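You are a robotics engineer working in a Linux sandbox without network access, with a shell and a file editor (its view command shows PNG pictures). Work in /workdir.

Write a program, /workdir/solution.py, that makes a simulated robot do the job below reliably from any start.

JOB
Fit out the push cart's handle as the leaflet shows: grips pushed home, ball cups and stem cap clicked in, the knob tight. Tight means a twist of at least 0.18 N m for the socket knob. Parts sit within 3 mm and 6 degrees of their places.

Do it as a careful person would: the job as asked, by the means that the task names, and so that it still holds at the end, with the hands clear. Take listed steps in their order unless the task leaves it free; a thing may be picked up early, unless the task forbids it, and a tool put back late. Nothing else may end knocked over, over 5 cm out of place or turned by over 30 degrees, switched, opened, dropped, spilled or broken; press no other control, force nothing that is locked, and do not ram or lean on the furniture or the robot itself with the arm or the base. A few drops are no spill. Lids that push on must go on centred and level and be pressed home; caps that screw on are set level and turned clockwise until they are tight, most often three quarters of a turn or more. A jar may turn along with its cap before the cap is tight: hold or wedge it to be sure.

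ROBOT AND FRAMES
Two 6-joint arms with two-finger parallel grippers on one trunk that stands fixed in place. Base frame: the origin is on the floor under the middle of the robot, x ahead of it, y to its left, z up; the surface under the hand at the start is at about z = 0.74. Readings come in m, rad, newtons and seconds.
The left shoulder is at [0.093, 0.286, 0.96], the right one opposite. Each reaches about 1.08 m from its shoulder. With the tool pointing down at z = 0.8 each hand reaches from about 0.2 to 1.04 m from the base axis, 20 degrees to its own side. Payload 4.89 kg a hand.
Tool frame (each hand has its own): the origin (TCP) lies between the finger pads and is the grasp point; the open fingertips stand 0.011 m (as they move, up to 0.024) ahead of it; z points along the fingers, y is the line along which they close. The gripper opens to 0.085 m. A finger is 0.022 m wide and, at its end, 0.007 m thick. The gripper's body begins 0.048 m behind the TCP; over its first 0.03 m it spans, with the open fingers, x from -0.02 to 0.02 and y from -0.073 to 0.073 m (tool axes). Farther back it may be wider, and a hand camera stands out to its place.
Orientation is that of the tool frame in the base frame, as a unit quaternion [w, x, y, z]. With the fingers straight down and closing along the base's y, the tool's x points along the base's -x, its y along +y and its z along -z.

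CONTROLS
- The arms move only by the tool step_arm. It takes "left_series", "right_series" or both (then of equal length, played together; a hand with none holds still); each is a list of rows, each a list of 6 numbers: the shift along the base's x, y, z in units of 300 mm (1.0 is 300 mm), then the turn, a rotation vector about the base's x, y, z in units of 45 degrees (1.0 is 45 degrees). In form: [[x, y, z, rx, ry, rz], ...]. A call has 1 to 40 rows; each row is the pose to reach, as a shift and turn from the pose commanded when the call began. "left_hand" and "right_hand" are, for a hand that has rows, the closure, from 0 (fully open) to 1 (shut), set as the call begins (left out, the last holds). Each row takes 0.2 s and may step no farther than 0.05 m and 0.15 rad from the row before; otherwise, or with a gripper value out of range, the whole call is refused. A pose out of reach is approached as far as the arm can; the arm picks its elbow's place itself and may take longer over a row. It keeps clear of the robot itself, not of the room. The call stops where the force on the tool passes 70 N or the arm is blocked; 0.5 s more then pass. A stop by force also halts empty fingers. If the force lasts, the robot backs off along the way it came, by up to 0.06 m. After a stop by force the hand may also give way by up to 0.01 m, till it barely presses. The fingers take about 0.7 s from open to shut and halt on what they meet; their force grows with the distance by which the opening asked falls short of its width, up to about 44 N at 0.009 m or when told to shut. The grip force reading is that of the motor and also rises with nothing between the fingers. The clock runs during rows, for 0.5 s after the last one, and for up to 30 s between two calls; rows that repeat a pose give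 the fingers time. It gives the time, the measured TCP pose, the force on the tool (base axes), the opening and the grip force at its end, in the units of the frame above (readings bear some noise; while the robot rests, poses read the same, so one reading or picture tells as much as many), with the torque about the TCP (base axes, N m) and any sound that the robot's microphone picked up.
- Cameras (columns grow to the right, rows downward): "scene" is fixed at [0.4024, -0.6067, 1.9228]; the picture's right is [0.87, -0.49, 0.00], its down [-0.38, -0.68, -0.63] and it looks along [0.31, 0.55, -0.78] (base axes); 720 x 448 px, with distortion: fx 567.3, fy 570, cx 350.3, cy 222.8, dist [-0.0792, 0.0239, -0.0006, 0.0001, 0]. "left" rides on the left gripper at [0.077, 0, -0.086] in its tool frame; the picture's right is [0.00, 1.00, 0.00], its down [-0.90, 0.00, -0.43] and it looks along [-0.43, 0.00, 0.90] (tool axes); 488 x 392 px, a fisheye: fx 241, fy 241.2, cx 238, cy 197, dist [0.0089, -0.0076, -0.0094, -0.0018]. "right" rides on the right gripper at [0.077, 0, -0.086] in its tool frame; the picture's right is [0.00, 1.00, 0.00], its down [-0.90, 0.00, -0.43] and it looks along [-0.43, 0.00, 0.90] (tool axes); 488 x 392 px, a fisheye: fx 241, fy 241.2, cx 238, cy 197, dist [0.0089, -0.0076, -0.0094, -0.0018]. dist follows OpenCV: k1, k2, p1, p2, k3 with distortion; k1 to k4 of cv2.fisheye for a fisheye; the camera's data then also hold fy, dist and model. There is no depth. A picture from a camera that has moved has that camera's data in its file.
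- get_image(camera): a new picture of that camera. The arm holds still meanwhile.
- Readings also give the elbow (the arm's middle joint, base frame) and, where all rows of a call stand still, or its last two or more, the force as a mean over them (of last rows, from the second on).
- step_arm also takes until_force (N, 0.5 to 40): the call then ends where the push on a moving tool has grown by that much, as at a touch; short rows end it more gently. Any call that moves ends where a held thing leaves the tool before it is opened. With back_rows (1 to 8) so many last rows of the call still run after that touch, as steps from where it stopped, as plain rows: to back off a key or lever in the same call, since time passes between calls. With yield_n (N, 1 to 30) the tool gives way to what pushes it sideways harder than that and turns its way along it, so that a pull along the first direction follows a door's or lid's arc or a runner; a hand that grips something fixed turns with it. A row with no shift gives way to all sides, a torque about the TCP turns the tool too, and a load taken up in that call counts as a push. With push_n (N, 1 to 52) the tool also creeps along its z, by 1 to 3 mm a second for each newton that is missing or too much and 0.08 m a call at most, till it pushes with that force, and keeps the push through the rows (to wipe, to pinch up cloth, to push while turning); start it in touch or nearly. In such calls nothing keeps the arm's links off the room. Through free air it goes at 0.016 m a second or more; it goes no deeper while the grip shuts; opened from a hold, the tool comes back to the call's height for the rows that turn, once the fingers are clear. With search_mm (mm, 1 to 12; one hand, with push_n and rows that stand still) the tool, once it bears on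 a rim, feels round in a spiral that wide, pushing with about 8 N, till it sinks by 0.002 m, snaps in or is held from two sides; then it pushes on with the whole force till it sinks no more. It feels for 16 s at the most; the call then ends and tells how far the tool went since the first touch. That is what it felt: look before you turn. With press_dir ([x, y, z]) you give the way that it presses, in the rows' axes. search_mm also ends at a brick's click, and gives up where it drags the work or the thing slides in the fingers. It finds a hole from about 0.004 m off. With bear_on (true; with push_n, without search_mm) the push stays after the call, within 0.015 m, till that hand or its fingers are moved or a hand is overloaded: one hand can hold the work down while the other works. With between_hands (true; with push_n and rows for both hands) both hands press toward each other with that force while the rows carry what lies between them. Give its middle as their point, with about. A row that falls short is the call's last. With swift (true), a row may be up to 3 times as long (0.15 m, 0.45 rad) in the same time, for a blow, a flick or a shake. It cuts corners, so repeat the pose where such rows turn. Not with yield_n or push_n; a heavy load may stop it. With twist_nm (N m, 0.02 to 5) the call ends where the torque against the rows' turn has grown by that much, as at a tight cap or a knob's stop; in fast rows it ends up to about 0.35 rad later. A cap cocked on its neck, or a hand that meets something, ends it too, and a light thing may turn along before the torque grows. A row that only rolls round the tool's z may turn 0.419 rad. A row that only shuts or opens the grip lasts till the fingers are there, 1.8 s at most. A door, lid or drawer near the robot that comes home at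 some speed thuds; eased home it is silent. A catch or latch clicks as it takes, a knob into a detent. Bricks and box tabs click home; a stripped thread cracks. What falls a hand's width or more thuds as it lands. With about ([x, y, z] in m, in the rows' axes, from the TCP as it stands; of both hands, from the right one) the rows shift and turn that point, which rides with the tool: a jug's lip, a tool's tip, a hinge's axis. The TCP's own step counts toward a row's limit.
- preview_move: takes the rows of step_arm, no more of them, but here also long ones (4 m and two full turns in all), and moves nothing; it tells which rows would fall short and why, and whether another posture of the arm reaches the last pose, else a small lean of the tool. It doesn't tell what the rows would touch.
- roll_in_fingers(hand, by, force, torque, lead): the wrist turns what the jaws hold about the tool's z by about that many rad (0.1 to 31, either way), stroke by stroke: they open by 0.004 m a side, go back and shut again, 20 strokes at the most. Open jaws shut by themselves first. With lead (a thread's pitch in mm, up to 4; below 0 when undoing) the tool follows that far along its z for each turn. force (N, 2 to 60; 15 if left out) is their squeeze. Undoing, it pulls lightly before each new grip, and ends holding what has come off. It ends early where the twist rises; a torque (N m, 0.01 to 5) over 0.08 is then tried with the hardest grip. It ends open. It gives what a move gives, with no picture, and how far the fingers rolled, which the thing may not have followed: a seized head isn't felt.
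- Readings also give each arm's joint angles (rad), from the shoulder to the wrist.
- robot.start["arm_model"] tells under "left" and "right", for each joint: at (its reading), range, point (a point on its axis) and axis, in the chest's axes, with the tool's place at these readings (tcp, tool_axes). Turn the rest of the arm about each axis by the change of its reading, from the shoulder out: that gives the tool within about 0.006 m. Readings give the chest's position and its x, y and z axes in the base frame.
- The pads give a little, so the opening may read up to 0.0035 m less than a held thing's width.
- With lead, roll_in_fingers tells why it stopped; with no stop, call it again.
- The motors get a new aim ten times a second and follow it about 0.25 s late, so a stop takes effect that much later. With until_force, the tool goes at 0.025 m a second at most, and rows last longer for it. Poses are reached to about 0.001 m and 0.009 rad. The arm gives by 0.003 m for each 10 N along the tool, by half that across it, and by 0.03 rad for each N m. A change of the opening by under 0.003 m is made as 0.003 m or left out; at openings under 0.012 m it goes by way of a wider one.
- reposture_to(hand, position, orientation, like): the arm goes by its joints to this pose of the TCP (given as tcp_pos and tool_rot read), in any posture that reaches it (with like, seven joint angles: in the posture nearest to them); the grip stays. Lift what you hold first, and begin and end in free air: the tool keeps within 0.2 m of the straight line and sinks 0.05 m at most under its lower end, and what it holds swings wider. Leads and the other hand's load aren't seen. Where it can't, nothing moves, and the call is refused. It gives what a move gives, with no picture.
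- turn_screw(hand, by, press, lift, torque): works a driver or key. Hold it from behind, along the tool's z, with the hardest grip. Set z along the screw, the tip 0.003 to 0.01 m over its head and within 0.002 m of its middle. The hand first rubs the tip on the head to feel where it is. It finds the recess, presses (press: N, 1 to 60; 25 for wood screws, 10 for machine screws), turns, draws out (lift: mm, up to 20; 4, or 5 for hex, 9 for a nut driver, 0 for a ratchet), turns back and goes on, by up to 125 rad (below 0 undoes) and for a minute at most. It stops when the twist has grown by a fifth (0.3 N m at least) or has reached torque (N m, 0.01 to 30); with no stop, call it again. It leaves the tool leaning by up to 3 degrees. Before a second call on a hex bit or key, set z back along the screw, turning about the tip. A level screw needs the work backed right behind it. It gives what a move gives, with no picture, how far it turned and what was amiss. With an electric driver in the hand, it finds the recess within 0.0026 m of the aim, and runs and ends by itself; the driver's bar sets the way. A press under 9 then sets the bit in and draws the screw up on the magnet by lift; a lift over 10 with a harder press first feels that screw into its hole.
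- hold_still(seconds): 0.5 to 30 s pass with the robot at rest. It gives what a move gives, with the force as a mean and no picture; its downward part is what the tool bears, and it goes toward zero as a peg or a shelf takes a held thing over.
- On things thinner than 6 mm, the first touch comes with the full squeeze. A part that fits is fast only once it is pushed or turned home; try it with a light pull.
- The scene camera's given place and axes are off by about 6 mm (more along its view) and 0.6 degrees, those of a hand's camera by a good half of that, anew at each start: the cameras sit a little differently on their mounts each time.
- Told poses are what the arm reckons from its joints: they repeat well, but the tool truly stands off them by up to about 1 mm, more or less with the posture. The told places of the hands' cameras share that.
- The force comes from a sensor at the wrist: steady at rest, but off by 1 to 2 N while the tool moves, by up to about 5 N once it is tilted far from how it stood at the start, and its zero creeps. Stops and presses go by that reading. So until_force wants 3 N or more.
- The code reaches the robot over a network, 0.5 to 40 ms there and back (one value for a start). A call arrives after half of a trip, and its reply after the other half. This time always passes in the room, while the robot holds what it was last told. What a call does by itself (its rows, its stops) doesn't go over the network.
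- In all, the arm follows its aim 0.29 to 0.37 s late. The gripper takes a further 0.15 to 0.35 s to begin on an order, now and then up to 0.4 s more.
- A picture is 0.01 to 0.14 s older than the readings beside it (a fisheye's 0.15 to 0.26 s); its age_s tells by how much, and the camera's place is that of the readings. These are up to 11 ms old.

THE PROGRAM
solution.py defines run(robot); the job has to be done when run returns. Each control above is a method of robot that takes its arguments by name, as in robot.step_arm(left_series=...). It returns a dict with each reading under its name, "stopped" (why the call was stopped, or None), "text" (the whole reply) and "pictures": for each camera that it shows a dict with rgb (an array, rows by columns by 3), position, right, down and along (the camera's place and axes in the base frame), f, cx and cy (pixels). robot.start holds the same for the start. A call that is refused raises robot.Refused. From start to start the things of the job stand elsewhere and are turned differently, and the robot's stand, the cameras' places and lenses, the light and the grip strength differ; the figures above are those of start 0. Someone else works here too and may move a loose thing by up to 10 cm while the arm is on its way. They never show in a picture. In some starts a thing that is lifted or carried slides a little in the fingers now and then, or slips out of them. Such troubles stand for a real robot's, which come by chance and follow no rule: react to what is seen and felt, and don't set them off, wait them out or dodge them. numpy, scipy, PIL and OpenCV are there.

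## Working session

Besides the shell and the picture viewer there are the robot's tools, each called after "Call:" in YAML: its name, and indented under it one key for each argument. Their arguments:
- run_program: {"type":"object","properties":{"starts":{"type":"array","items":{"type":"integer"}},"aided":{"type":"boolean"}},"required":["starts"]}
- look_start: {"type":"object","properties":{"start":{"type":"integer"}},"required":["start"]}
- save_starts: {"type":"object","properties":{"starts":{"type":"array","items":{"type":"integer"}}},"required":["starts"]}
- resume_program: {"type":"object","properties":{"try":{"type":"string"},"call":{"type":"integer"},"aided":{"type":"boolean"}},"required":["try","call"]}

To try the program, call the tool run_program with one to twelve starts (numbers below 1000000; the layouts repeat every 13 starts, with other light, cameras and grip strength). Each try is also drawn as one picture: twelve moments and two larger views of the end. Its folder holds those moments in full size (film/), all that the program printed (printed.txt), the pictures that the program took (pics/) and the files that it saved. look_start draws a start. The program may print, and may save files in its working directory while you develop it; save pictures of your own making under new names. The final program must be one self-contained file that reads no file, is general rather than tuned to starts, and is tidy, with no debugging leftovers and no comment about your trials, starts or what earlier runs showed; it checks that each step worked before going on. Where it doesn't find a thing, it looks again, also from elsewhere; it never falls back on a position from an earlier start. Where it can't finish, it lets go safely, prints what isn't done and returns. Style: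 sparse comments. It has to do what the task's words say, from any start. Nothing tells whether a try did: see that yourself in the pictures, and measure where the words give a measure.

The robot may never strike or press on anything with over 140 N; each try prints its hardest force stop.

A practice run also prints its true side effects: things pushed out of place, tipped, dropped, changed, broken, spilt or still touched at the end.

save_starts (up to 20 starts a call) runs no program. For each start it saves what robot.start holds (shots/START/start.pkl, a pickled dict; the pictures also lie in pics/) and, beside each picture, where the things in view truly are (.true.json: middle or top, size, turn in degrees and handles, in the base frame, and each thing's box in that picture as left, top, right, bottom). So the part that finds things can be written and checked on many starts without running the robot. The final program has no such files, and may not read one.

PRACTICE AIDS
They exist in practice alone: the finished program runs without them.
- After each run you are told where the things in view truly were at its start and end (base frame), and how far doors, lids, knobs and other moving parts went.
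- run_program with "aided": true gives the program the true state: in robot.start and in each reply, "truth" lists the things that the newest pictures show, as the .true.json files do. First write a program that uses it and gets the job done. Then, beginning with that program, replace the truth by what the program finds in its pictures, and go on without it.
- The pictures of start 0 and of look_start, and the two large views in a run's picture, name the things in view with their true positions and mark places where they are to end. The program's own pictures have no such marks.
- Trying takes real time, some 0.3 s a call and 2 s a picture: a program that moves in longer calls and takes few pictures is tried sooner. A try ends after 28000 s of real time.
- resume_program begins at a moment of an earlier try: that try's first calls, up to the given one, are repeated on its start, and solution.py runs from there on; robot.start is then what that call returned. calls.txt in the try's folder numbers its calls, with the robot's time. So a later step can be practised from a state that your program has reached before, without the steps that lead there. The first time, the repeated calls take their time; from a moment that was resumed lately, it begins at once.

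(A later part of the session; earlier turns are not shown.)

```bash
cd /workdir; cat p6_plan.py hooks.py build.py
```

```text
# ---------------------------------------------------------------- planning

ROOMY, TIGHT = 7 * MM, 1.5 * MM


@dataclass(eq=False)
class Part:
    kind: Kind
    pose: np.ndarray
    lost: bool = False       # its pose is only where it was last known
    strayed: bool = False    # it has had to be found again
    seated: bool = False
    failures: list = field(default_factory=list)    # grasps that did not work

    @property
    def fallen(self):
        return tilt_of(self.pose) > 30

    @property
    def middle(self):
        return carry(self.pose, self.kind.shape.middle)


@dataclass
class Plan:
    hand: Hand
    grasp: np.ndarray        # the tool in the part's frame
    spin: np.ndarray         # relabels the part's pose by one of its symmetries
    goal: np.ndarray
    opening: float
    room: float
    cost: float


def clearance(points, poses, things, limit=0.015):
    """The least gap between the points, carried by each of the poses, and the things."""
    least = limit
    for pose in poses:
        world = carry(pose, points)
        low, high = world.min(0) - limit, world.max(0) + limit
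        for shape, place in things:
            middle = carry(place, shape.middle)
            if norm(middle - np.clip(middle, low, high)) < shape.radius:
                least = min(least, shape.distances(place, world, limit).min())
    return least


def wrist_room(hand, poses, things):
    joints = np.vstack([hand.posture(pose).joints for pose in poses])
    return clearance(joints, [np.eye(4)], things + [BENCHTOP], 0.1) - 0.068


def hand_room(hand, poses, opening, things):
    """How far the arm keeps off the things; the fingertips may come closer to the bench."""
    points = hand_points(round(opening / MM))
    floor = min((points @ pose[2, :3]).min() + pose[2, 3] for pose in poses) - BENCH
    room = min(6 * floor - 3 * MM, wrist_room(hand, poses[:1], things))
    for pose in poses:
        room = room if room < 0 else min(room, clearance(points, [pose], things))
    return room


def hidden(shape, pose, tool, things):
    """The share of a shape that the things hide from the camera of a hand."""
    points, eye = carry(pose, shape.core[::4]), (tool @ MOUNT)[:3, 3]
    return np.any([other.pierced(place, eye, points) for other, place in things], 0).mean()


def raised(pose, *heights):
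    return [shifted(pose, height * MM * UP) for height in heights]


def spins(period):
    return [frame(yaw=angle * DEG) for angle in range(0, 360, period or 15)]


def standing_grasps(kind, seating):
    """The tool's poses in a part's frame, each with a cost. Shallow ones will do to move it aside."""
    ahead = finger_joints(kind.width * MM)[1]
    pitches = (0,) if seating and kind is KNOBS else kind.pitches
    alongs = kind.along + (6, -6) * (not seating and kind in (CAPS, CUPS, KNOBS))
    for pitch, across, around, along, shallow in itertools.product(pitches, kind.across, kind.around, alongs,
                                                                   (0,) if seating else (0, 3.5, 6.5)):
        axes = pointing(across * DEG, pitch * DEG)
        beyond = (kind.hold[2] - kind.tip - shallow - 11 * abs(np.sin(pitch * DEG))) / np.cos(pitch * DEG)
        point = np.add(kind.hold, [along, 0, 0]) + (beyond - ahead) * axes[:, 2]
        cost = abs(pitch) / 30 + 0.1 * kind.around.index(around) + 0.3 * alongs.index(along) + 0.15 * shallow
        yield frame(yaw=around * DEG) @ frame(point * MM, axes), cost + 0.6 * abs(np.cos(across * DEG)) * (kind is SOCKETS)


def resting_tilt(kind, grasp):
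    """The least tilt, in degrees, at which a part can be put down out of a grasp."""
    slant = 180 - tilt_of(grasp)
    return 0 if slant < (36 if kind is HOLDERS else 61) else 90 if slant < 136 else 180


def fallen_grasps(part, seating):
    """The same for a part on its side or its head. Slanting grasps turn it up, a quarter turn at a time."""
    kind, pose = part.kind, part.pose
    ahead = finger_joints(kind.width * MM)[1] * MM
    tips = np.array([[11 * MM, 0, ahead], [-11 * MM, 0, ahead]])
    floor = carry(pose, kind.shape.points)[:, 2].min() + 2 * MM
    bearing = np.arctan2(pose[1, 2], pose[0, 2])
    lowers = (0,) if seating else (0, -8, 8) if kind in SQUAT else (0, 20, 35)
    if kind in (CAPS, CUPS, KNOBS) and abs(tilt_of(pose) - 90) < 20:
        for yaw in (90, 270):
            yield inv(pose) @ frame(part.middle + (ahead - 3 * MM) * UP, pointing(bearing + yaw * DEG)), 6
    for yaw, pitch, lower in itertools.product(range(0, 360, 30 if tilt_of(pose) > 150 else 180),
                                               np.arange(-60, 61, 7.5), lowers):
        axes = pointing(bearing + yaw * DEG, pitch * DEG)
        lower += 12 * (kind is TEES)
        hold = carry(pose, np.array([kind.hold[0], 0, kind.hold[2] - lower]) * MM) + kind.hold[1] * MM * axes[:, 1]
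        tool = frame(hold + (6 * MM - ahead) * axes[:, 2], axes)
        rest = resting_tilt(kind, inv(pose) @ tool)
        if rest == 0:
            tool = shifted(tool, max((kind.tip - lower) * MM - carry(inv(pose) @ tool, tips)[:, 2].min(), 0) * pose[:3, 2])
        grasp = inv(pose) @ shifted(tool, max(floor - carry(tool, tips)[:, 2].min(), 0) * UP)
        if kind is not LIDS and (kind not in PEGS or seating == (rest == 0)):
            yield grasp, (pitch / 50) ** 2 + ((180 - tilt_of(grasp) - rest) / 50) ** 2 + rest / 20 + abs(lower) / (8 if kind in SQUAT else 60)


def symmetries(part, seating):
    """Ways to relabel a part's pose before it is taken, each with a cost."""
    if part.fallen:
        return [(np.eye(4), 0)]
    rolls = (0, 12, -12, 20, -20) if part.kind is GRIPS and not seating else (0,)
    period = 12 if part.kind is KNOBS and not seating else part.kind.period
    return [(spin @ frame(axes=turn([roll * DEG, 0, 0])), abs(roll) / 40 + 0.5 * (period == 12 and k % 6 > 0))
            for k, spin in enumerate(spins(period)) for roll in rolls]


def placings(kind, goal, grasp, seating):
    """Poses that will do for a goal, each with a cost. A part that has to be laid down had best lie crosswise."""
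    if seating:
        return [(goal @ spin, 0) for spin in spins(360 if kind.keyed else 0)]
    rest = resting_tilt(kind, grasp) * DEG
    side = unit(np.cross(UP, grasp[:3, 2]) + [1e-6, 0, 0])
    turned = [(spin[:3, :3] @ goal[:3, :3] @ turn(rest * side), spin) for spin in spins(0)]
    return [(frame([*(goal[:3, 3] - axes @ kind.shape.middle)[:2], BENCH - (kind.shape.points @ axes[2]).min()], axes),
             abs(axes[0, 2]) + 0.5 * kind.keyed * (not rest) * abs(wrap(yaw_of(spin), (kind.period or 1) * DEG)))
            for axes, spin in turned]


def way_out(kind, seat):
    return -seat[:3, 0] if kind is GRIPS else UP


def lane(kind, seat):
    """A part's poses on its way into its seat."""
    return [shifted(seat, way_out(kind, seat) * out * MM) for out in np.arange(0, kind.entry + 22, 14)]


def best_of(hand, options, room_of, least=TIGHT):
    """Of triples of a cost, a label and tool poses, the one that the hand reaches most easily and with room."""
    ranked = []
    for cost, label, poses in options:
        if all(map(hand.reaches, poses[:1] + raised(poses[-1], 0, 70))):
            posture = hand.posture(poses[-1])
            ranked.append((cost + 0.25 * abs(posture.roll) + 10 * max(posture.stretch - 0.76, 0), label, poses))
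    best = (np.inf, None, -np.inf)
    for cost, label, poses in sorted(ranked, key=lambda entry: entry[0]):
        if cost < best[0]:
            room = room_of(label, poses)
            cost += 300 * max(ROOMY - room, 0)
            if room > least and cost < best[0]:
                best = (cost, label, room)
    return best


def plan_moves(hands, part, places, things, seating):
    """The best way to take a part to each place that it can be taken to; a place is a goal for each hand."""
    kind, width = part.kind, part.kind.width * MM
    holder = [hand for hand in hands if hand.part is part]
    grasps = [(inv(holder[0].held), 0)] if holder else sorted(
        fallen_grasps(part, seating) if part.fallen else standing_grasps(kind, seating), key=lambda entry: entry[1])
    upstanding = [(shape, pose) for shape, pose in things if shape.colour]

    @lru_cache(maxsize=None)
    def best_take(hand, index):
        def room_of(label, poses):
            room = hand_room(hand, raised(poses[0], 0, 12, 25, 45), label[1], things) - (label[1] < width + 0.01) * MM
            unseen = room > 2 * TIGHT and hidden(kind.shape, part.pose, *raised(poses[0], 35), upstanding) > 0.3
            return 2 * TIGHT if unseen else room

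        grasp, options = grasps[index][0], []
        span = np.ptp(kind.shape.points[:, 2]) if abs(grasp[2, 1]) > 0.9 else width
        for spin, cost in symmetries(part, seating):
            cost += sum(abs(spin @ grasp - failure).max() < 0.01 for failure in part.failures)
            options += [(cost, (spin, span + spare * MM), [part.pose @ spin @ grasp]) for spare in (16, 8)]
            options += [(cost + 0.5, (spin, span + 5 * MM), options[-1][2])] * (not seating)
        return (0, (np.eye(4), width), ROOMY) if holder else best_of(hand, options, room_of, TIGHT * seating)

    def best_put(hand, grasp, goal):
        def room_of(pose, poses):
            room = hand_room(hand, poses + raised(poses[-1], 20, 45) + raised(poses[0], 20), width + 6 * MM, things)
            return room if seating else min(room, clearance(kind.shape.skin(4 * MM), [pose], things) - 4 * MM)

        return best_of(hand, [(cost, pose, [step @ grasp for step in (lane(kind, pose) if seating else [pose])])
                              for pose, cost in placings(kind, goal, grasp, seating)], room_of)

    for goals in places:
        best = None
        for (index, (grasp, cost)), hand in itertools.product(enumerate(grasps), holder or hands):
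            if best and best.cost <= cost:
                break
            take_cost, take, room = best_take(hand, index)
            if take and (best is None or cost + take_cost < best.cost):
                put_cost, goal, _ = best_put(hand, grasp, goals[hand])
                if goal is not None and (best is None or cost + take_cost + put_cost < best.cost):
                    best = Plan(hand, grasp, take[0], goal, take[1], room, cost + take_cost + put_cost)
        if best:
            yield best


def crowding(part, plan, others, gap):
    """The other parts that come within gap of the hand or the part as it is taken and seated."""
    kind, route = part.kind, lane(part.kind, plan.goal)
    sweeps = [(hand_points(round(plan.opening / MM)), raised(part.pose @ plan.spin @ plan.grasp, 0, 12, 25, 45)),
              (hand_points(round(kind.width + 6)), [pose @ plan.grasp for pose in route]),
              (kind.shape.skin(4 * MM), route)]
    return [other for other in others
            if any(clearance(points, poses, [(other.kind.shape, other.pose)]) < gap for points, poses in sweeps)]


def way_clear(hand, part, things):
    """The level shift that draws a held part out from under whatever overhangs it."""
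    skin = part.kind.shape.skin(4 * MM)
    needed = min(clearance(skin, [part.pose], things) - 0.5 * MM, TIGHT)

    def overhead(shift):
        return clearance(skin, raised(shifted(part.pose, shift), 6, 14, 22, 32, 45), things)

    if overhead(np.zeros(3)) > needed:
        return np.zeros(3)
    for far, angle in itertools.product(range(10, 91, 10), range(0, 360, 20)):
        path = [heading(angle * DEG) * gone * MM + 2 * MM * UP for gone in range(5, far + 1, 5)]
        if overhead(path[-1]) > 4 * MM and clearance(skin, [shifted(part.pose, gone) for gone in path], things) > needed \
                and hand_room(hand, [shifted(hand.tool, gone) for gone in path], hand.width, things) > TIGHT:
            return path[-1]
    return np.zeros(3)


class Relief:
    """A plan of how high the things stand, each widened by a margin."""

    CELL, LOW, SIZE = 4 * MM, np.array([0.2, -0.9]), (320, 500)

    def __init__(self, things):
        top = np.full(self.SIZE, BENCH)
        for shape, pose in things:
            points = carry(pose, shape.skin(self.CELL))
            np.maximum.at(top, self.cells(points), points[:, 2])
        self.top = maximum_filter(top, 7)
        self.foot = minimum_filter(self.top, 17)

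    def cells(self, points):
        index = np.clip((points[..., :2] - self.LOW) / self.CELL, 0, np.array(self.SIZE) - 1).astype(int)
        return index[..., 0], index[..., 1]

    def lift(self, cloud):
        """For each set of points, how far it has to go up to pass over everything."""
        return (self.top[self.cells(cloud)] - cloud[..., 2]).max(-1) + 0.011


def swept(hand, poses, opening):
    """For each pose, points on the hand, on the wrist's housings and on what it holds."""
    points = hand_points(round(opening / MM))[::2]
    if hand.part:
        points = np.vstack([points, carry(hand.held, hand.part.kind.shape.skin(4 * MM))])
    housing = sphere(0.068, 40)
    return np.array([np.vstack([carry(pose, points), *(hand.posture(pose).joints[:, None] + housing)]) for pose in poses])


def high_route(hand, goal, opening, things):
    """The corners of a way up, across and down to the goal."""
    poses = [hand.tool] + hand.line(hand.tool, goal, 0.02)
    needed = Relief(things).lift(swept(hand, poses, opening)) + [pose[2, 3] for pose in poses]
    height = np.clip(needed.max() + 0.004, 0.8, 1.04)
    return [shifted(pose, max(height - pose[2, 3], 0) * UP) for pose in (hand.tool, goal)] + [goal]


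def low_route(hand, goal, things, edge):
    """Poses along a curve on which the held part stays close over what is below it, and away from the bench's edge."""
    poses, relief = [hand.tool] + hand.line(hand.tool, goal, 0.013), Relief(things)
    cloud, places = swept(hand, poses, hand.width), np.array([pose[:3, 3] for pose in poses])
    load = np.array([carry(pose @ hand.held, hand.part.kind.shape.middle) for pose in poses])
    share, span = np.linspace(0, 1, len(poses))[:, None], norm(places[-1, :2] - places[0, :2])
    best, route = np.inf, None
    for x, y in itertools.product(sorted(np.arange(-4, 5) / 10 * span, key=abs), repeat=2):
        sway = 4 * share * (1 - share) * [x, y, 0]
        needed = maximum_filter(places[:, 2] + relief.lift(cloud + sway[:, None]), 3)
        needed[[0, -1]] = np.maximum(needed[[0, -1]], places[[0, -1], 2])
        heights = np.minimum(np.maximum.accumulate(needed), np.maximum.accumulate(needed[::-1])[::-1])
        sway[:, 2] = np.minimum(heights, 1.04) - places[:, 2]
        track = load + sway
        fall = cloud[..., 2].min(1) + sway[:, 2] - relief.foot[relief.cells(track)]
        risk = (fall + 0.01) * (1 + 3 * ramp(track[:, 0] - edge, 0.2, 0.06))
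        cost = risk @ norm(np.gradient(track, axis=0), axis=1)
        bent = list(map(shifted, poses, sway))
        if route is None or cost < best and track[:, 1].max() < 0.56 and all(map(hand.reaches, bent)):
            best, route = cost, bent
    corners = [hand.tool, *route, goal]
    return [pose for a, b in zip(corners, corners[1:]) if norm(between(a, b)) > 1e-4 for pose in hand.line(a, b, 0.022)]


def viewpoints(hands, kind, place, things, height):
    """Up to three hands and poses from which a place is seen well, and from different sides."""
    body, options = frame(place - kind.shape.middle), []
    for hand, yaw, (out, pitch) in itertools.product(hands, range(0, 360, 30), ((-0.04, 0), (0.025, 0), (0.1, 20))):
        poses = (frame(place - out * heading(yaw * DEG) + high * UP, pointing(yaw * DEG, pitch * DEG))
                 for high in height + np.arange(0, 0.13, 0.025))
        pose = next((pose for pose in poses if all(map(hand.reaches, raised(pose, 0, 30)))
                     and hand_room(hand, raised(pose, 0, 30), OPEN, things + [(kind.shape, body)]) > 0.012), None)
        if pose is not None:
            ray = (pose @ MOUNT)[:3, 3] - place
            cost = 3 * norm(ray) + hidden(SPECK, frame(place), pose, things) + 0.4 * hands.index(hand)
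            options.append((cost, hand, pose, unit(ray)))
    chosen = []
    for _ in options[:3]:
        chosen.append(min(options, key=lambda option: option[0] - 1.5 * min(
            [0.7] + [norm(option[3] - other[3]) for other in chosen])))
    return sorted(((hand, pose) for _, hand, pose, _ in chosen), key=lambda pair: (pair[0].side, pair[0].posture(pair[1]).roll))


def stroke_start(hand, seat, grasp, things):
    """The knob's pose from which a clockwise stroke of one lobe leaves the fingers the most room."""
    poses = [seat @ frame(yaw=-angle * DEG) for angle in range(0, 360, 6)]
    rooms = [hand_room(hand, [tool], (KNOBS.width + 8) * MM, things) - 0.001 * abs(hand.posture(tool).roll)
             if hand.reaches(tool) else -1 for tool in (pose @ grasp for pose in poses)]
    return poses[np.argmax([np.roll(rooms, -k)[:13].min() for k in range(len(poses))])]


# ---- development hooks
import pickle, time, os, traceback
np.set_printoptions(precision=2,suppress=True,linewidth=170)
_n=[0]; _LOG=open('log.txt','w',buffering=1); _VIEWS=[]; _NOTES=[]
def _p(*a): print(*a,file=_LOG)
def log(*a): _p('   >',*[np.round(x,4).tolist() if isinstance(x,np.ndarray) and abs(x).max()<2 and x.size==3 else x for x in a])
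_call=Rig.call
_KNOWN=('tcp_pos','tool_rot','ft_force','wrist_torque','gripper_width','finger_force','joint angles','elbow','chest','time_s','joints allow','mean force')
def _logged(self,name,**a):
    r=_call(self,name,**a); _n[0]+=1
    if name=='get_image':
        _p(_n[0],'look',a['camera'])
        _VIEWS.append(dict(r['pictures'][a['camera']],cam=a['camera'],tag=str(_n[0]),w=r[a['camera']+'_gripper_width'],truth=r.get('truth')))
        return r
    h='left' if 'left_series' in a or a.get('hand')=='left' else 'right'
    o={k:(np.round(v,2).tolist() if not isinstance(v,str) else v) for k,v in a.items() if 'series' not in k and k!='press_dir'}
    _p(_n[0],h[0],len(a.get(h+'_series',[])),str(o or '').replace("'",""),'t',r['time_s'],r[h+'_tcp_pos'],'F',r[h+'_ft_force'],'M',r[h+'_wrist_torque'],'w',r[h+'_gripper_width'],r[h+'_finger_force'])
    for l in r['text'].split('\n'):
        if not any(x in l.split(':')[0] for x in _KNOWN): _p('   |',l.replace("the force on the tool changed by as much as was asked; the commanded pose now lies on the row's line, as far along as the tool got",'touch').replace('; the commanded pose is now the measured one','')[:200])
    return r
Rig.call=_logged
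def _true(kind,at):
    c=[t for t in (_VIEWS[-1]['truth'] or []) if kind.name.split()[-1] in t['name']] if _VIEWS else []
    return min(c,key=lambda t:norm(np.array(t['centre'])-at)) if c else None
def note(what,hand,part=None):
    part=part or hand.part; k=part.kind
    _NOTES.append(dict(what=what,n=_n[0],kind=k.name,side=hand.side,tool=hand.tool,held=None if hand.held is None else hand.held.copy(),pose=part.pose.copy(),w=hand.width))
    if what=='aim':
        m=carry(hand.tool@hand.held,k.shape.middle); t=_true(k,m)
        if t and norm(t['centre']-m)<.04: log('TRUE slide',np.round((np.array(t['centre'])-m)@hand.tool[:3,:3]*1e3),'tilt',t['tilt'],'pitch',round(np.degrees(np.arccos(-hand.tool[2,2]))))
    if what=='refound':
        t=_true(k,part.middle); log('refound',k.name,part.middle,round(np.degrees(np.arccos(np.clip(part.pose[2,2],-1,1)))),'TRUE',t and (t['centre'],t['tilt']))
    if what=='done' and _VIEWS[-1]['truth']:
        t=_true(k,carry(part.pose,k.shape.middle))
        if t: log('TRUE',t['centre'],t['yaw'],t['tilt'])
def keep(part,place,known,count):
    t=_true(part.kind,place); K={id(k.shape):k.name for k in STEPS}; K.update({id(CONSOLE):'CONSOLE',id(BOARD):'BOARD',id(STUDS):'STUDS'})
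    _NOTES.append(dict(what='inspected',n=_n[0],kind=part.kind.name,place=place,views=[int(v['tag']) for v in _VIEWS[-count:]] if count else [],truth=t,
        known=[(K.get(id(s)) or [s.points[i]/MM for i in s.pieces],p.copy()) for s,p in known]))
    return 'TRUE',t and (t['centre'],t['tilt'])
def show(v,items,tag,k=2):
    im=cv2.resize(np.ascontiguousarray(v.rgb[:,:,::-1]),None,fx=k,fy=k,interpolation=cv2.INTER_CUBIC)
    im=(255*(np.clip(im,0,255)/255)**.7).astype(np.uint8)
    for shape,pose in items:
        L=Outline(v,shape,pose,spacing=3)
        for q,o in zip(L.pixels,L.outer):
            q=((q+.5)*k-.5).round().astype(int); im[q[1]:q[1]+2,q[0]:q[0]+2]=(255,0,255) if o else (0,255,255)
    cv2.imwrite(f'd{_n[0]:03d}_{tag}.jpg',im[::-1,::-1])
def _dump(job):
    st=dict(parts=[(p.kind.name,p.pose,p.seated) for p in job.parts if not p.lost],fixtures=[([s.points[i]/MM for i in s.pieces],p) for s,p in job.fixtures],
        console=[job.console[h] for h in job.hands],eyes=[(h.eye.seat,h.eye.cast,h.bias,h.base) for h in job.hands],corner=job.corner,n=_n[0])
    pickle.dump(st,open(f'state{_n[0]:03d}.pkl','wb'))
    _save()
def _save():
    for v in _VIEWS: v['rgb']=np.asarray(v['rgb'],np.uint8)
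    pickle.dump(_VIEWS,open('views.pkl','wb')); pickle.dump(_NOTES,open('notes.pkl','wb'))
def pitches(part,plan): return [round(np.degrees(np.arcsin(T[2,0]))) for T in (part.pose@plan.spin@plan.grasp,plan.goal@plan.grasp)]
def restore(Job,robot,st,job=None):
    job=job or Job(robot); K={k.name:k for k in STEPS}
    job.parts=[Part(K[p[0]],p[1],seated=p[2]) for p in st['parts']]; job.fixtures=[(Shape(a),p) for a,p in st['fixtures']]; job.corner=st['corner']
    for h,c,e in zip(job.hands,st['console'],st['eyes']): job.console[h]=c; h.eye.seat,h.eye.cast,h.bias,h.base=e
    return job
_persist=Job.persist; _gave=[]; _withdraw=Job.withdraw
def _persisted(job,step,*a):
    if step.__name__=='survey' and RESUME is not None:
        st=pickle.loads(RESUME); _n[0]=st['n']; restore(Job,None,st,job); return
    if step.__name__=='free_hemmed':
        _dump(job); _p('STATE',_n[0],'survey')
        if any(p.seated for p in job.parts) or ONLY: return
    if a:
        kind,seat=a; g=job.console[job.hands[0]]@seat
        if ONLY and not any(kind.name.endswith(o) for o in ONLY): return
        if any(p.kind is kind and p.seated and norm(p.pose[:2,3]-g[:2,3])<.012 for p in job.parts): return
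        _dump(job); _p('STATE',_n[0],kind.name)
    try: _persist(job,step,*a)
    except DeadEnd as e:
        log('GAVE UP',e)
        _gave.append(str(e))
        if not DROPS or _gave.count(str(e))>2: raise
Job.persist=_persisted
def _withdrawn(job): _withdraw(job); _dump(job); _p('END',_n[0])
Job.withdraw=_withdrawn
_seat=Job.seat; _dropped=set(); _rng=[None]
def _seat_or_drop(job,part,plan):
    hand=plan.hand
    if DROPS and part not in _dropped and _rng[0].random()<DROPS:
        _dropped.add(part); g=_rng[0]
        goal=shifted(plan.goal,way_out(part.kind,plan.goal)*(part.kind.entry+12)*MM)@inv(hand.held)
        L=low_route(hand,goal,job.things(hand,[part]),job.corner[0]); k=int(g.uniform(0,.85)*len(L))
        if k: hand.follow(L[:k])
        try: hand.play(L[k:k+5],(part.kind.width+(40 if part.kind is HOLDERS else 16))*MM)
        except Trouble: pass
        log('DROPPED',part.kind.name,carry(hand.tool@hand.held,part.kind.shape.middle),k,len(L))
        part.pose,part.lost,hand.part=hand.tool@hand.held,True,None
        hand.move(*raised(hand.tool,60))
        raise Trouble('test drop')
    _seat(job,part,plan)
Job.seat=_seat_or_drop
_run=run
def run(robot):
    if 'arm_model' not in robot.start: robot.start['arm_model']={s:{'point':[[.06,y,0]]} for s,y in (('left',.42),('right',-.42))}
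    _rng[0]=np.random.default_rng(int(abs(robot.start['left_tcp_pos'][0]*1e4+robot.start['right_tcp_pos'][1]*1e4))+SEED)
    try: _run(robot)
    except Exception:
        _p(traceback.format_exc()); _save(); raise
import sys,re
# usage: build.py final | build.py [only=a,b] [state=path] [drops=0.5] [tilt=15] [seed=0]
read=lambda f:open(f'/workdir/{f}.py').read()
src=''.join(map(read,('p1_geometry','p2_models','p3_vision','p4_finding','p5_hands','p6_plan','p7_job')))
o=dict(a.split('=') for a in sys.argv[1:] if '=' in a)
if 'final' in sys.argv: src=re.sub(r'(?m)^ *\[?(log|show|note)\(.*\n','',src)
else:
    src+=read('hooks')+f"ONLY={o['only'].split(',') if 'only' in o else []!r}\nRESUME={open(o['state'],'rb').read() if 'state' in o else None!r}\n"
    src+=f"DROPS={o.get('drops',0)}\nDROPTILT={o.get('tilt',12)}\nSEED={o.get('seed',0)}\n"
compile(src,'solution.py','exec')
open('/workdir/solution.py','w').write(src)
```

```bash
cd /workdir; python3 build.py final; wc solution.py; python3 -m pyflakes solution.py 2>&1 | head; awk 'length>125' solution.py | wc -l; cat g.sh; cat dev.py; cat t45.py
```

```text
 1853 11989 94462 solution.py
python3.13: No module named pyflakes
4
#!/bin/bash
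for d in runs/$1_start${2:-*}; do echo "### $d"; grep -E "TROUBLE|GAVE|aside|inspected|DROPPED|thud|crack|Traceback|drawing" $d/log.txt | grep -v "test drop" | sed 's/^ *[>|] //; s/===== //' | uniq -c | sed 's/^ *1 //; s/^ *//' | cut -c1-${W:-150} | head -${N:-60}; done
import pickle,json,sys,time
for f in ('p1_geometry','p2_models','p3_vision','p4_finding','p5_hands','p6_plan','p7_job'): exec(compile(open(f'/workdir/{f}.py').read(),f,'exec'))
np.set_printoptions(precision=4,suppress=True,linewidth=190)
def load(run,eyes=None):
    eyes=eyes or {'left':Eye(),'right':Eye()}
    out=[]
    for p in pickle.load(open(f'/workdir/runs/{run}/views.pkl','rb')):
        if p['cam']=='scene': out.append(None); continue
        v=View(p,eyes[p['cam']],p.get('w',0.0852)); v.p=p; v.hand=p['cam']; v.tag=p['tag']; out.append(v)
    return out,eyes
def draw(v,items=(),box=None,k=3,gam=0.6,flip=True,pad=25,size=None):
    im=cv2.resize(np.ascontiguousarray(v.rgb[:,:,::-1]),None,fx=k,fy=k,interpolation=cv2.INTER_CUBIC)
    im=(255*(np.clip(im,0,255)/255)**gam).astype(np.uint8); allp=[]
    for shape,pose in items:
        L=Outline(v,shape,pose,spacing=max(1.5,7/k)); allp.append(L.pixels)
        for q,o in zip(L.pixels,L.outer):
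            q=((q+.5)*k-.5).round().astype(int); im[q[1]:q[1]+2,q[0]:q[0]+2]=(255,0,255) if o else (0,255,255)
    if size is not None:
        c=np.vstack(allp); c=(c.min(0)+c.max(0))/2 if len(c) else np.array([244,196]); c=np.clip(c,np.array(size)/2,[488,392]-np.array(size)/2); a=(c-np.array(size)/2).astype(int); box=(*a,*(a+size))
    if box is not None: im=im[int(box[1]*k):int(box[1]*k)+int((box[3]-box[1])*k),int(box[0]*k):int(box[0]*k)+int((box[2]-box[0])*k)]
    return np.ascontiguousarray(im[::-1,::-1]) if flip else im
def sheet(ims,n,name='v/a.png'):
    H=max(i.shape[0] for i in ims); W=max(i.shape[1] for i in ims)
    ims=[np.pad(i,((0,H-i.shape[0]),(0,W-i.shape[1]),(0,0))) for i in ims]
    ims+=[ims[0]*0]*(-len(ims)%n)
    cv2.imwrite('/workdir/'+name,np.vstack([np.hstack(ims[i:i+n]) for i in range(0,len(ims),n)]))
def fitdims(groups,make,d0,windows=(4,3,2,1.5,1.2),prior=1.0):
    """groups: list of (views,pose,freedom,held); make(**dims)->(pieces,rims)"""
    names=list(d0); x0=np.r_[[d0[k] for k in names],np.zeros(sum(len(g[2]) for g in groups))]; x=x0.copy(); nd=len(names)
    def poses(x):
        o=nd; P=[]
        for g in groups:
            n=len(g[2]); P.append(nudged(g[1],x[o:o+n]@np.array(g[2]).reshape(n,6))); o+=n
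        return P
    def pts(x):
        a,b=make(**dict(zip(names,x[:nd]))); return np.vstack(list(a)+list(b))*MM
    for w in windows:
        sh=Shape(*make(**dict(zip(names,x[:nd])))); L=[]
        for gi,(g,P) in enumerate(zip(groups,poses(x))):
            for v in g[0]:
                l=Outline(v,sh,v.tool@P if g[3] else P)
                if len(l.pixels)>3: l.scan(np.ceil(w)); L.append((gi,l,*l.snap(np.zeros(len(l.pixels)),w)))
        def res(x):
            p=pts(x); P=poses(x)
            return np.r_[np.concatenate([(l.offsets(carry(l.view.tool@P[gi] if groups[gi][3] else P[gi],p))-t)*np.sqrt(wt) for gi,l,t,wt in L]),(x-x0)*prior*0.3]
        x=least_squares(res,x,loss='soft_l1',f_scale=max(.3,w/5),diff_step=None,max_nfev=8,x_scale=1.0).x
    r=res(x); print({k:round(float(a),2) for k,a in zip(names,x)},'med',np.median(abs(r[r!=0])).round(2))
    return Shape(*make(**dict(zip(names,x[:nd])))),poses(x)
import glob
class R:
    def __init__(s,run):
        s.run=run=run.replace('_','_start'); s.dir=f'/workdir/runs/{run}'
        s.states=[pickle.load(open(f,'rb')) for f in sorted(glob.glob(s.dir+'/state*.pkl'))]
        st=s.states[0]; s.eyes={'left':Eye(),'right':Eye()}
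        for e,d in zip(s.eyes.values(),st['eyes']): e.seat,e.cast=d[:2]
        s.raw={int(p['tag']):p for p in pickle.load(open(s.dir+'/views.pkl','rb'))}
        s.notes=pickle.load(open(s.dir+'/notes.pkl','rb')); s.console=dict(zip(('left','right'),st['console'])); s._v={}
    def view(s,n):
        if n not in s._v:
            p=s.raw[n]; v=View(p,s.eyes[p['cam']],p['w']); v.p=p; v.hand=p['cam']; v.tag=n; s._v[n]=v
        return s._v[n]
    def survey(s): return [s.view(n) for n in s.raw if n<=23]
    def state(s,n): return [t for t in s.states if t['n']<=max(n,s.states[0]['n'])][-1]
    def things(s,n,side='left',skip=None):
        st=s.state(n); K={k.name:k for k in STEPS}
        return [(sh,s.console[side]) for sh in (CONSOLE,BOARD,STUDS)]+[(Shape(a),p) for a,p in st['fixtures']]+[(K[k].shape,p) for k,p,_ in st['parts'] if skip is None or not skip(k,p)]
    def truth(s,n,name): return [t for t in s.raw[n]['truth'] or [] if name in t['name']]
# replay of inspections: t45.py run:n ...  (n = call number of the inspection, or 'list')
exec(open('dev.py').read())
V_=['-v' in sys.argv]
def log(*a):
    if V_[0]: print('   >',*a,flush=True)
K={k.name:k for k in STEPS}
def known_of(t): return [(K[s].shape if isinstance(s,str) and s in K else globals()[s] if isinstance(s,str) else Shape(s),p) for s,p in t['known']]
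def insp(r): return [t for t in r.notes if t['what']=='inspected']
if __name__=='__main__':
  ims=[]
  for a in sys.argv[1:]:
    if a=='-v': continue
    run,_,ns=a.partition(':'); r=R(run)
    for t in insp(r):
        if ns and str(t['n']) not in ns.split(','): continue
        tr=t['truth']; near=tr and norm(tr['centre']-t['place'])<.06
        if not ns: print(run,t['n'],t['kind'],t['place'],(tr['centre'],tr['tilt']) if near else None); continue
        V=[r.view(n) for n in t['views']]; k=K[t['kind']]; pose=fit_anyhow(V,k,known_of(t),t['place'])
        print(run,t['n'],k.name,None if pose is None else (carry(pose,k.shape.middle),round(tilt_of(pose))),(tr['centre'],tr['tilt']) if near else None)
        S=int(max(130,k.shape.radius*3400))
        for v in V:
            c=np.clip(v.project(np.array(tr['centre']) if near else t['place']),S/2,np.array([488,392])-S/2).astype(int)
            ims.append(cv2.resize(draw(v,[] if pose is None else [(k.shape,pose)],k=2,box=(c[0]-S//2,c[1]-S//2,c[0]+S//2,c[1]+S//2)),(260,260),interpolation=cv2.INTER_AREA))
  if ims: sheet(ims,6)
```

Call:
run_program:
  starts: [21]

```text
start 21: the program ran to its end; ended at 932 s after 464 calls; force stops 0; side effects: none; picture: runs/016_start21/film.png
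truly, at the start (base frame, m): foam grip middle [0.797, 0.275, 0.756], turned -74.0 degrees; foam grip middle [0.681, 0.034, 0.756], turned -69.0 degrees; golf ball middle [0.911, 0.48, 0.77], turned -87.0 degrees; golf ball middle [0.914, 0.422, 0.77], turned -87.0 degrees; golf ball middle [0.918, 0.364, 0.77], turned -87.0 degrees; golf tee middle [0.928, -0.198, 0.772], turned -82.0 degrees; golf tee middle [0.933, -0.234, 0.772], turned -82.0 degrees; score pencil middle [0.937, -0.269, 0.789], turned -82.0 degrees; club brush middle [0.915, -0.12, 0.793], turned -82.0 degrees; console lid middle [0.781, 0.416, 0.752], turned -92.0 degrees; drink holder middle [0.673, 0.413, 0.768], turned -97.0 degrees; umbrella socket middle [0.821, -0.228, 0.758], turned -66.0 degrees; umbrella tube middle [0.695, -0.244, 0.795], turned -75.0 degrees; stem cap middle [0.689, 0.193, 0.747], turned -64.0 degrees; ball cup middle [0.807, 0.507, 0.751], turned -98.0 degrees; ball cup middle [0.848, 0.445, 0.751], turned -95.0 degrees
truly, at the end (base frame, m): foam grip middle [0.753, 0.196, 0.791], turned -90.0 degrees; foam grip middle [0.753, -0.016, 0.791], turned 90.0 degrees; golf ball middle [0.809, 0.09, 0.817], turned -148.0 degrees; golf ball middle [0.809, 0.03, 0.817], turned -177.0 degrees; golf ball middle [0.809, 0.15, 0.817], turned -133.0 degrees; golf tee middle [0.87, 0.079, 0.795], turned -96.0 degrees; golf tee middle [0.869, 0.051, 0.795], turned 23.0 degrees; golf tee middle [0.869, 0.023, 0.795], turned 22.0 degrees; score pencil middle [0.869, -0.006, 0.812], turned -53.0 degrees; club brush middle [0.805, -0.006, 0.816], turned -7.0 degrees; console lid middle [0.866, 0.145, 0.795], turned 89.0 degrees; drink holder middle [0.855, 0.251, 0.77],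 turned -90.0 degrees; umbrella socket middle [0.855, -0.071, 0.808], turned -90.0 degrees; umbrella tube middle [0.854, -0.095, 0.857], turned -59.0 degrees; stem cap middle [0.755, 0.09, 0.817], turned -61.0 degrees; ball cup middle [0.809, 0.03, 0.791], turned -127.0 degrees
The handle is fitted out.
```

View /workdir/runs/016_start21/film.png

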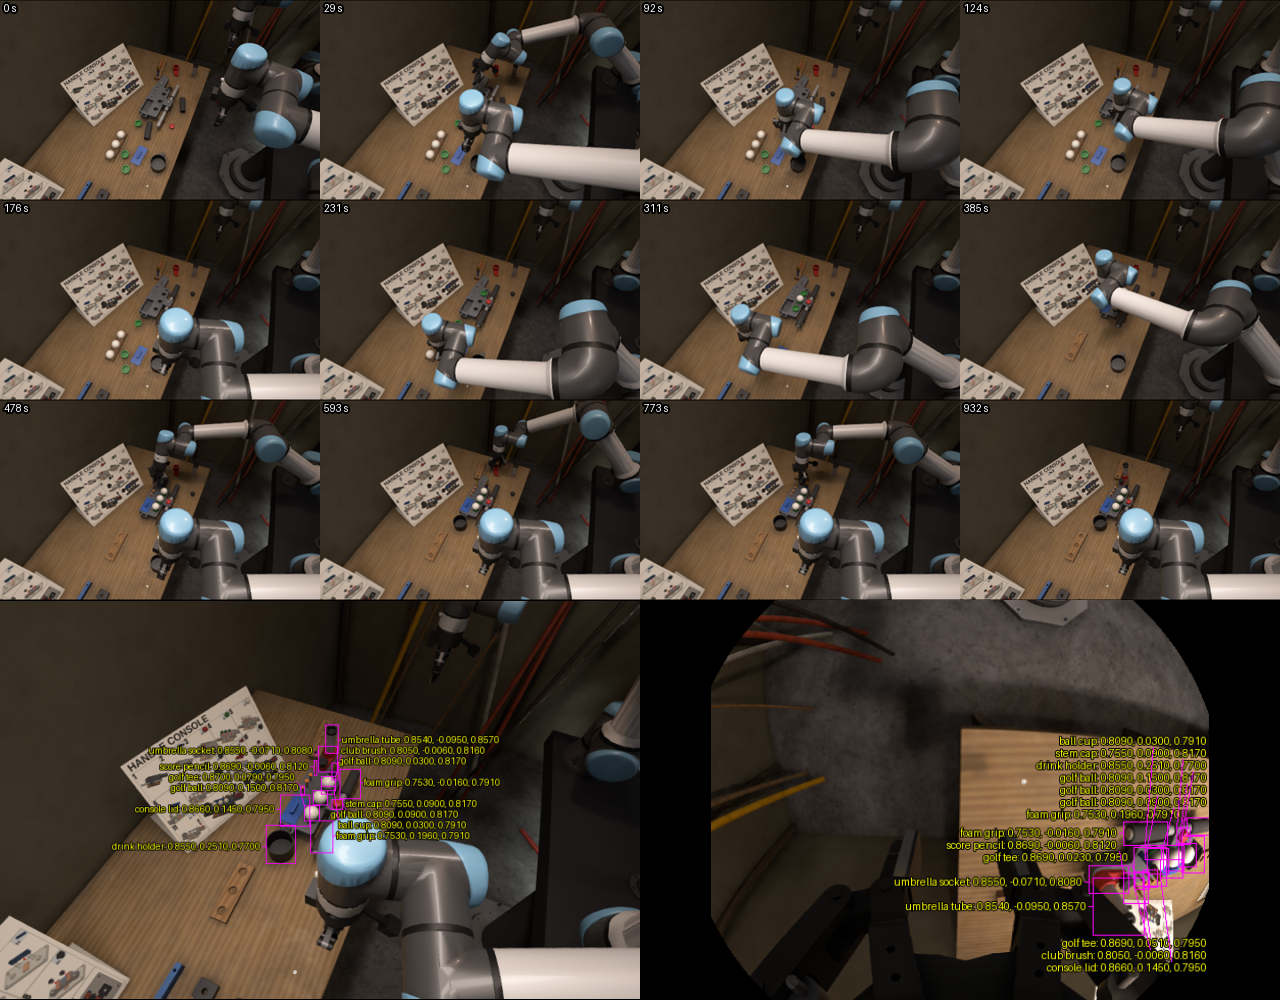

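```bash
cd /workdir; cp solution.py old/final_016.py; ls runs/016_start21; cat runs/016_start21/printed.txt; tail -30 runs/016_start21/calls.txt | cut -c1-220
```

```text
calls.txt
film
film.png
pics
printed.txt
solution.py
The handle is fitted out.
435 870.9 s step_arm
436 872.4 s step_arm
437 873.6 s step_arm
438 874.9 s step_arm
439 876.2 s step_arm
440 877.5 s step_arm
441 878.8 s step_arm
442 880.1 s step_arm
443 881.4 s step_arm
444 882.6 s step_arm
445 884.5 s step_arm
446 889.5 s step_arm
447 889.5 s get_image
448 890.4 s step_arm
449 892.2 s step_arm
450 894.4 s step_arm
451 895.5 s step_arm
452 901.5 s step_arm
453 901.5 s get_image
454 902.8 s step_arm
455 903.6 s step_arm
456 904.5 s step_arm
457 905.7 s step_arm
458 924.4 s step_arm
459 925.4 s step_arm
460 926.7 s step_arm
461 928.6 s step_arm
462 928.6 s get_image
463 929.6 s step_arm
464 932.1 s step_arm
```

```bash
cd /workdir; W=130 N=70 ./g.sh 015
```

```text
### runs/015_start3
DROPPED golf tee [0.87, -0.0566, 0.8494] 2 21
inspected golf tee [0.84, -0.1136, 0.749] 3 ([0.8427, -0.1019, 0.7438], 85) ('TRUE', ([0.844, -0.102, 0.743], 86))
DROPPED golf tee [0.8763, -0.1518, 0.7994] 3 26
inspected golf tee [0.8673, -0.1818, 0.746] 3 ([0.8596, -0.1629, 0.7439], 87) ('TRUE', ([0.86, -0.163, 0.743], 86))
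aside golf tee right 7.8 [0.8143, -0.2673, 0.7454] [0, 3] 90
inspected golf tee [0.8206, -0.221, 0.746] 3 ([0.8172, -0.242, 0.7441], 87) ('TRUE', ([0.818, -0.243, 0.743], 86))
DROPPED golf tee [0.8687, 0.0506, 0.8293] 20 25
inspected golf tee [0.9077, 0.0746, 0.752] 3 ([0.9191, 0.0857, 0.7494], 71) ('TRUE', ([0.919, 0.085, 0.749], 72))
2 GAVE UP there is no way to get at the golf tee
DROPPED pencil [0.86, -0.0389, 0.8669] 12 21
inspected pencil [0.863, -0.0749, 0.794] 3 ([0.8635, -0.0573, 0.7958], 90) ('TRUE', ([0.864, -0.044, 0.793], 90))
heard: thud
TROUBLE the part left the fingers
inspected pencil [0.9644, 0.0147, 0.743] 3 ([0.9505, 0.0009, 0.7433], 90) ('TRUE', ([0.948, -0.002, 0.743], 90))
aside pencil right 2.1 [0.8234, -0.2977, 0.7432] [-22, -23] 90
inspected pencil [0.8196, -0.263, 0.746] 3 ([0.8191, -0.2526, 0.7432], 90) ('TRUE', ([0.82, -0.253, 0.743], 90))
inspected brush [1.0111, -0.1442, 0.8] 3 ([1.0457, -0.1387, 0.7818], 113) ('TRUE', ([0.919, -0.089, 0.793], 6))
TROUBLE the brush has moved
GAVE UP there is no way to get at the brush
DROPPED drink holder [0.8561, 0.2522, 0.8032] 20 25
inspected drink holder [0.854, 0.2682, 0.7681] 3 ([0.8539, 0.2687, 0.7679], 0) ('TRUE', ([0.853, 0.267, 0.768], 0))
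DROPPED umbrella socket [0.8537, -0.0696, 0.8414] 13 17
inspected umbrella socket [0.7925, -0.1209, 0.7575] 3 None ('TRUE', ([0.797, -0.117, 0.771], 18))
inspected umbrella socket [1.0007, -0.0576, 0.779] 3 ([1.0136, -0.0481, 0.7565], 149) ('TRUE', ([0.797, -0.117, 0.771], 18))
GAVE UP there is no way to get at the umbrella socket
TROUBLE the knob has moved
TROUBLE the knob was not caught
TROUBLE the knob has moved
inspected knob [0.6094, -0.2143, 0.7512] 3 None ('TRUE', None)
inspected knob [0.6211, -0.1745, 0.833] 3 None ('TRUE', None)
inspected knob [0.6181, 0.0145, 0.815] 3 None ('TRUE', None)
inspected knob [0.7711, 0.0655, 0.797] 3 ([0.7731, 0.0524, 0.8023], 89) ('TRUE', None)
TROUBLE the knob has moved
GAVE UP there is no way to get at the knob
DROPPED umbrella tube [0.7803, -0.1887, 0.8065] 7 25
inspected umbrella tube [0.6183, -0.071, 0.794] 3 None ('TRUE', ([0.73, -0.219, 0.795], 0))
inspected umbrella tube [0.6513, -0.116, 0.833] 3 None ('TRUE', ([0.73, -0.219, 0.795], 0))
inspected umbrella tube [0.6123, -0.224, 0.782] 3 None ('TRUE', ([0.73, -0.219, 0.795], 0))
inspected umbrella tube [0.627, -0.356, 0.833] 3 None ('TRUE', ([0.73, -0.219, 0.795], 0))
inspected umbrella tube [1.011, 0.043, 0.8] 3 ([1.0034, 0.0073, 0.7904], 71) ('TRUE', ([0.73, -0.219, 0.795], 0))
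GAVE UP there is no way to get at the umbrella tube
### runs/015_start5
DROPPED golf tee [0.8558, -0.0032, 0.8278] 8 21
inspected golf tee [0.9188, -0.0722, 0.746] 3 None ('TRUE', ([0.899, -0.066, 0.743], 86))
inspected golf tee [0.8648, -0.1052, 0.821] 3 None ('TRUE', ([0.899, -0.066, 0.743], 86))
DROPPED golf tee [0.8637, 0.0764, 0.8267] 18 24
inspected golf tee [0.8607, 0.1064, 0.791] 3 ([0.8573, 0.0836, 0.7933], 90) ('TRUE', ([0.857, 0.083, 0.792], 90))
aside golf tee left 0.9 [0.9614, 0.153, 0.7454] [-15, -15] 90
inspected golf tee [0.9537, 0.2002, 0.743] 3 ([0.9572, 0.1792, 0.7442], 87) ('TRUE', ([0.957, 0.178, 0.743], 86))
2 TROUBLE the golf tee was not caught
TROUBLE the golf tee has moved
DROPPED golf tee [0.8538, -0.0388, 0.8477] 9 21
inspected golf tee [0.7278, -0.0898, 0.743] 3 ([0.7077, -0.0802, 0.7437], 86) ('TRUE', ([0.708, -0.08, 0.743], 86))
aside golf tee right 12.2 [0.778, -0.2285, 0.7454] [-7, -4] 90
inspected golf tee [0.775, -0.278, 0.746] 3 ([0.7761, -0.2552, 0.7443], 88) ('TRUE', ([0.777, -0.255, 0.743], 86))
inspected golf tee [0.9204, -0.0704, 0.743] 3 ([0.8978, -0.0653, 0.7437], 86) ('TRUE', ([0.899, -0.066, 0.743], 86))
GAVE UP there is no way to get at the golf tee
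inspected pencil [0.9357, -0.2047, 0.789] 3 ([0.9342, -0.2047, 0.79], 7) ('TRUE', ([0.935, -0.204, 0.789], 7))
TROUBLE the pencil has moved
DROPPED pencil [0.9044, -0.0474, 0.8447] 9 19
inspected pencil [0.9314, -0.0564, 0.743] 3 ([0.9128, -0.0504, 0.7435], 90) ('TRUE', ([0.916, -0.052, 0.743], 90))
GAVE UP there is no way to get at the pencil
DROPPED brush [0.8043, -0.0063, 0.8484] 15 19
heard: thud
inspected brush [0.8403, 0.0087, 0.809] 3 None ('TRUE', ([0.914, -0.065, 0.752], 90))
inspected brush [0.9663, 0.1317, 0.836] 3 ([1.0375, 0.1307, 0.8008], 117) ('TRUE', ([0.914, -0.065, 0.752], 90))
GAVE UP there is no way to get at the brush
DROPPED drink holder [0.7953, 0.3623, 0.8129] 9 23
inspected drink holder [0.7518, 0.3948, 0.7679] 3 None ('TRUE', ([0.755, 0.399, 0.774], 11))
inspected drink holder [0.7323, 0.4073, 0.788] 3 ([0.7501, 0.399, 0.7679], 0) ('TRUE', ([0.755, 0.399, 0.774], 11))
TROUBLE the part left the fingers
inspected umbrella socket [0.8504, -0.1893, 0.7574] 3 ([0.8504, -0.1893, 0.7575], 0) ('TRUE', ([0.851, -0.19, 0.758], 0))
DROPPED knob [0.8352, -0.0472, 0.8371] 11 20
inspected knob [1.0032, 0.0608, 0.812] 3 ([1.0378, 0.0695, 0.7922], 56) ('TRUE', None)
GAVE UP there is no way to get at the knob
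DROPPED umbrella tube [0.8382, -0.1619, 0.8549] 13 23
inspected umbrella tube [0.8202, -0.1979, 0.839] 3 ([0.8219, -0.1996, 0.7954], 0) ('TRUE', ([0.823, -0.2, 0.795], 0))
inspected umbrella tube [0.854, -0.0936, 0.8562] 3 None ('TRUE', ([0.712, -0.137, 0.757], 88))
### runs/015_start7
heard: thud
DROPPED golf tee [0.8654, 0.0677, 0.827] 15 21
inspected golf tee [0.9344, 0.0347, 0.743] 3 ([0.9231, 0.0534, 0.7451], 89) ('TRUE', ([0.923, 0.053, 0.743], 86))
DROPPED golf tee [0.8534, -0.0282, 0.847] 6 23
inspected golf tee [1.0214, -0.0192, 0.746] 3 None ('TRUE', ([0.923, 0.053, 0.743], 86))
inspected golf tee [0.9344, -0.0882, 0.827] 3 None ('TRUE', ([0.893, -0.079, 0.743], 86))
DROPPED golf tee [0.8622, -0.0587, 0.8465] 12 26
inspected golf tee [0.8862, -0.1487, 0.743] 3 ([0.8772, -0.1295, 0.7442], 87) ('TRUE', ([0.877, -0.13, 0.743], 86))
3 GAVE UP there is no way to get at the golf tee
```

```bash
cd /workdir; for d in runs/0{0,1}[0-9]_start*; do [ -f $d/log.txt ] || continue; case $d in *014*|*015*) continue;; esac; s=$(grep -n -E "left the tool|left the fingers" $d/log.txt | head -3 | cut -d: -f1 | tr '\n' ' '); if [ -n "$s" ]; then for l in $s; do echo "$d line $l: $(head -$l $d/log.txt | grep -E '=====' | tail -1 | cut -c1-80)"; done; fi; done | awk '!s[$1 $6 $7]++' | head -30; ls runs | tr '\n' ' '
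```

```text
runs/009_start5 line 762:    > ===== knob right 15.0 0.91
runs/012_start10 line 457:    > ===== drink holder left 15.0 0.32
runs/012_start14 line 191:    > ===== ball cup left 15.0 1.31
runs/013_start12 line 145:    > ===== stem cap left 15.0 1.21 [0, 0]
runs/013_start14 line 130:    > ===== stem cap left 15.0 1.21 [0, 0]
runs/013_start9 line 208:    > ===== ball cup left 15.0 1.3 [0, 0]
002_start0 003_start0 004_start0 005_start2 006_start1 006_start3 006_start4 006_start5 006_start6 006_start7 007_start0 007_start3 007_start5 007_start6 008_start0 008_start3 008_start5 008_start6 009_start0 009_start1 009_start2 009_start3 009_start5 009_start7 010_start1 010_start2 010_start5 010_start7 011_start2 011_start5 011_start7 012_start10 012_start11 012_start12 012_start13 012_start14 012_start15 012_start18 012_start20 012_start4 012_start6 012_start8 012_start9 013_start10 013_start12 013_start14 013_start4 013_start8 013_start9 014_start1 014_start3 014_start6 015_start3 015_start5 015_start7 016_start21 
```

```bash
cd /workdir; time python3 t45.py 015_3:315,166 015_5:47,323; python3 t45.py 015_3 | head -20
```

```text
015_3 166 pencil (array([ 0.8635, -0.0573,  0.7958]), 90) ([0.864, -0.044, 0.793], 90)
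015_3 315 umbrella socket None ([0.797, -0.117, 0.771], 18)
015_5 47 golf tee None ([0.899, -0.066, 0.743], 86)
015_5 323 drink holder None ([0.755, 0.399, 0.774], 11)
015_3 46 golf tee [ 0.84   -0.1136  0.749 ] ([0.844, -0.102, 0.743], 86)
015_3 69 golf tee [ 0.8673 -0.1818  0.746 ] ([0.86, -0.163, 0.743], 86)
015_3 100 golf tee [ 0.8206 -0.221   0.746 ] ([0.818, -0.243, 0.743], 86)
015_3 142 golf tee [0.9077 0.0746 0.752 ] ([0.919, 0.085, 0.749], 72)
015_3 166 pencil [ 0.863  -0.0749  0.794 ] ([0.864, -0.044, 0.793], 90)
015_3 194 pencil [0.9644 0.0147 0.743 ] ([0.948, -0.002, 0.743], 90)
015_3 220 pencil [ 0.8196 -0.263   0.746 ] ([0.82, -0.253, 0.743], 90)
015_3 253 brush [ 1.0111 -0.1442  0.8   ] None
015_3 277 drink holder [0.854  0.2682 0.7681] ([0.853, 0.267, 0.768], 0)
015_3 315 umbrella socket [ 0.7925 -0.1209  0.7575] ([0.797, -0.117, 0.771], 18)
015_3 323 umbrella socket [ 1.0007 -0.0576  0.779 ] None
015_3 350 knob [ 0.6094 -0.2143  0.7512] None
015_3 358 knob [ 0.6211 -0.1745  0.833 ] None
015_3 366 knob [0.6181 0.0145 0.815 ] None
015_3 372 knob [0.7711 0.0655 0.797 ] None
015_3 396 umbrella tube [ 0.6183 -0.071   0.794 ] None
015_3 403 umbrella tube [ 0.6513 -0.116   0.833 ] None
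015_3 411 umbrella tube [ 0.6123 -0.224   0.782 ] None
015_3 436 umbrella tube [ 0.627 -0.356  0.833] None
015_3 443 umbrella tube [1.011 0.043 0.8  ] None
real	0m14.336s
user	0m13.789s
sys	0m0.943s
```

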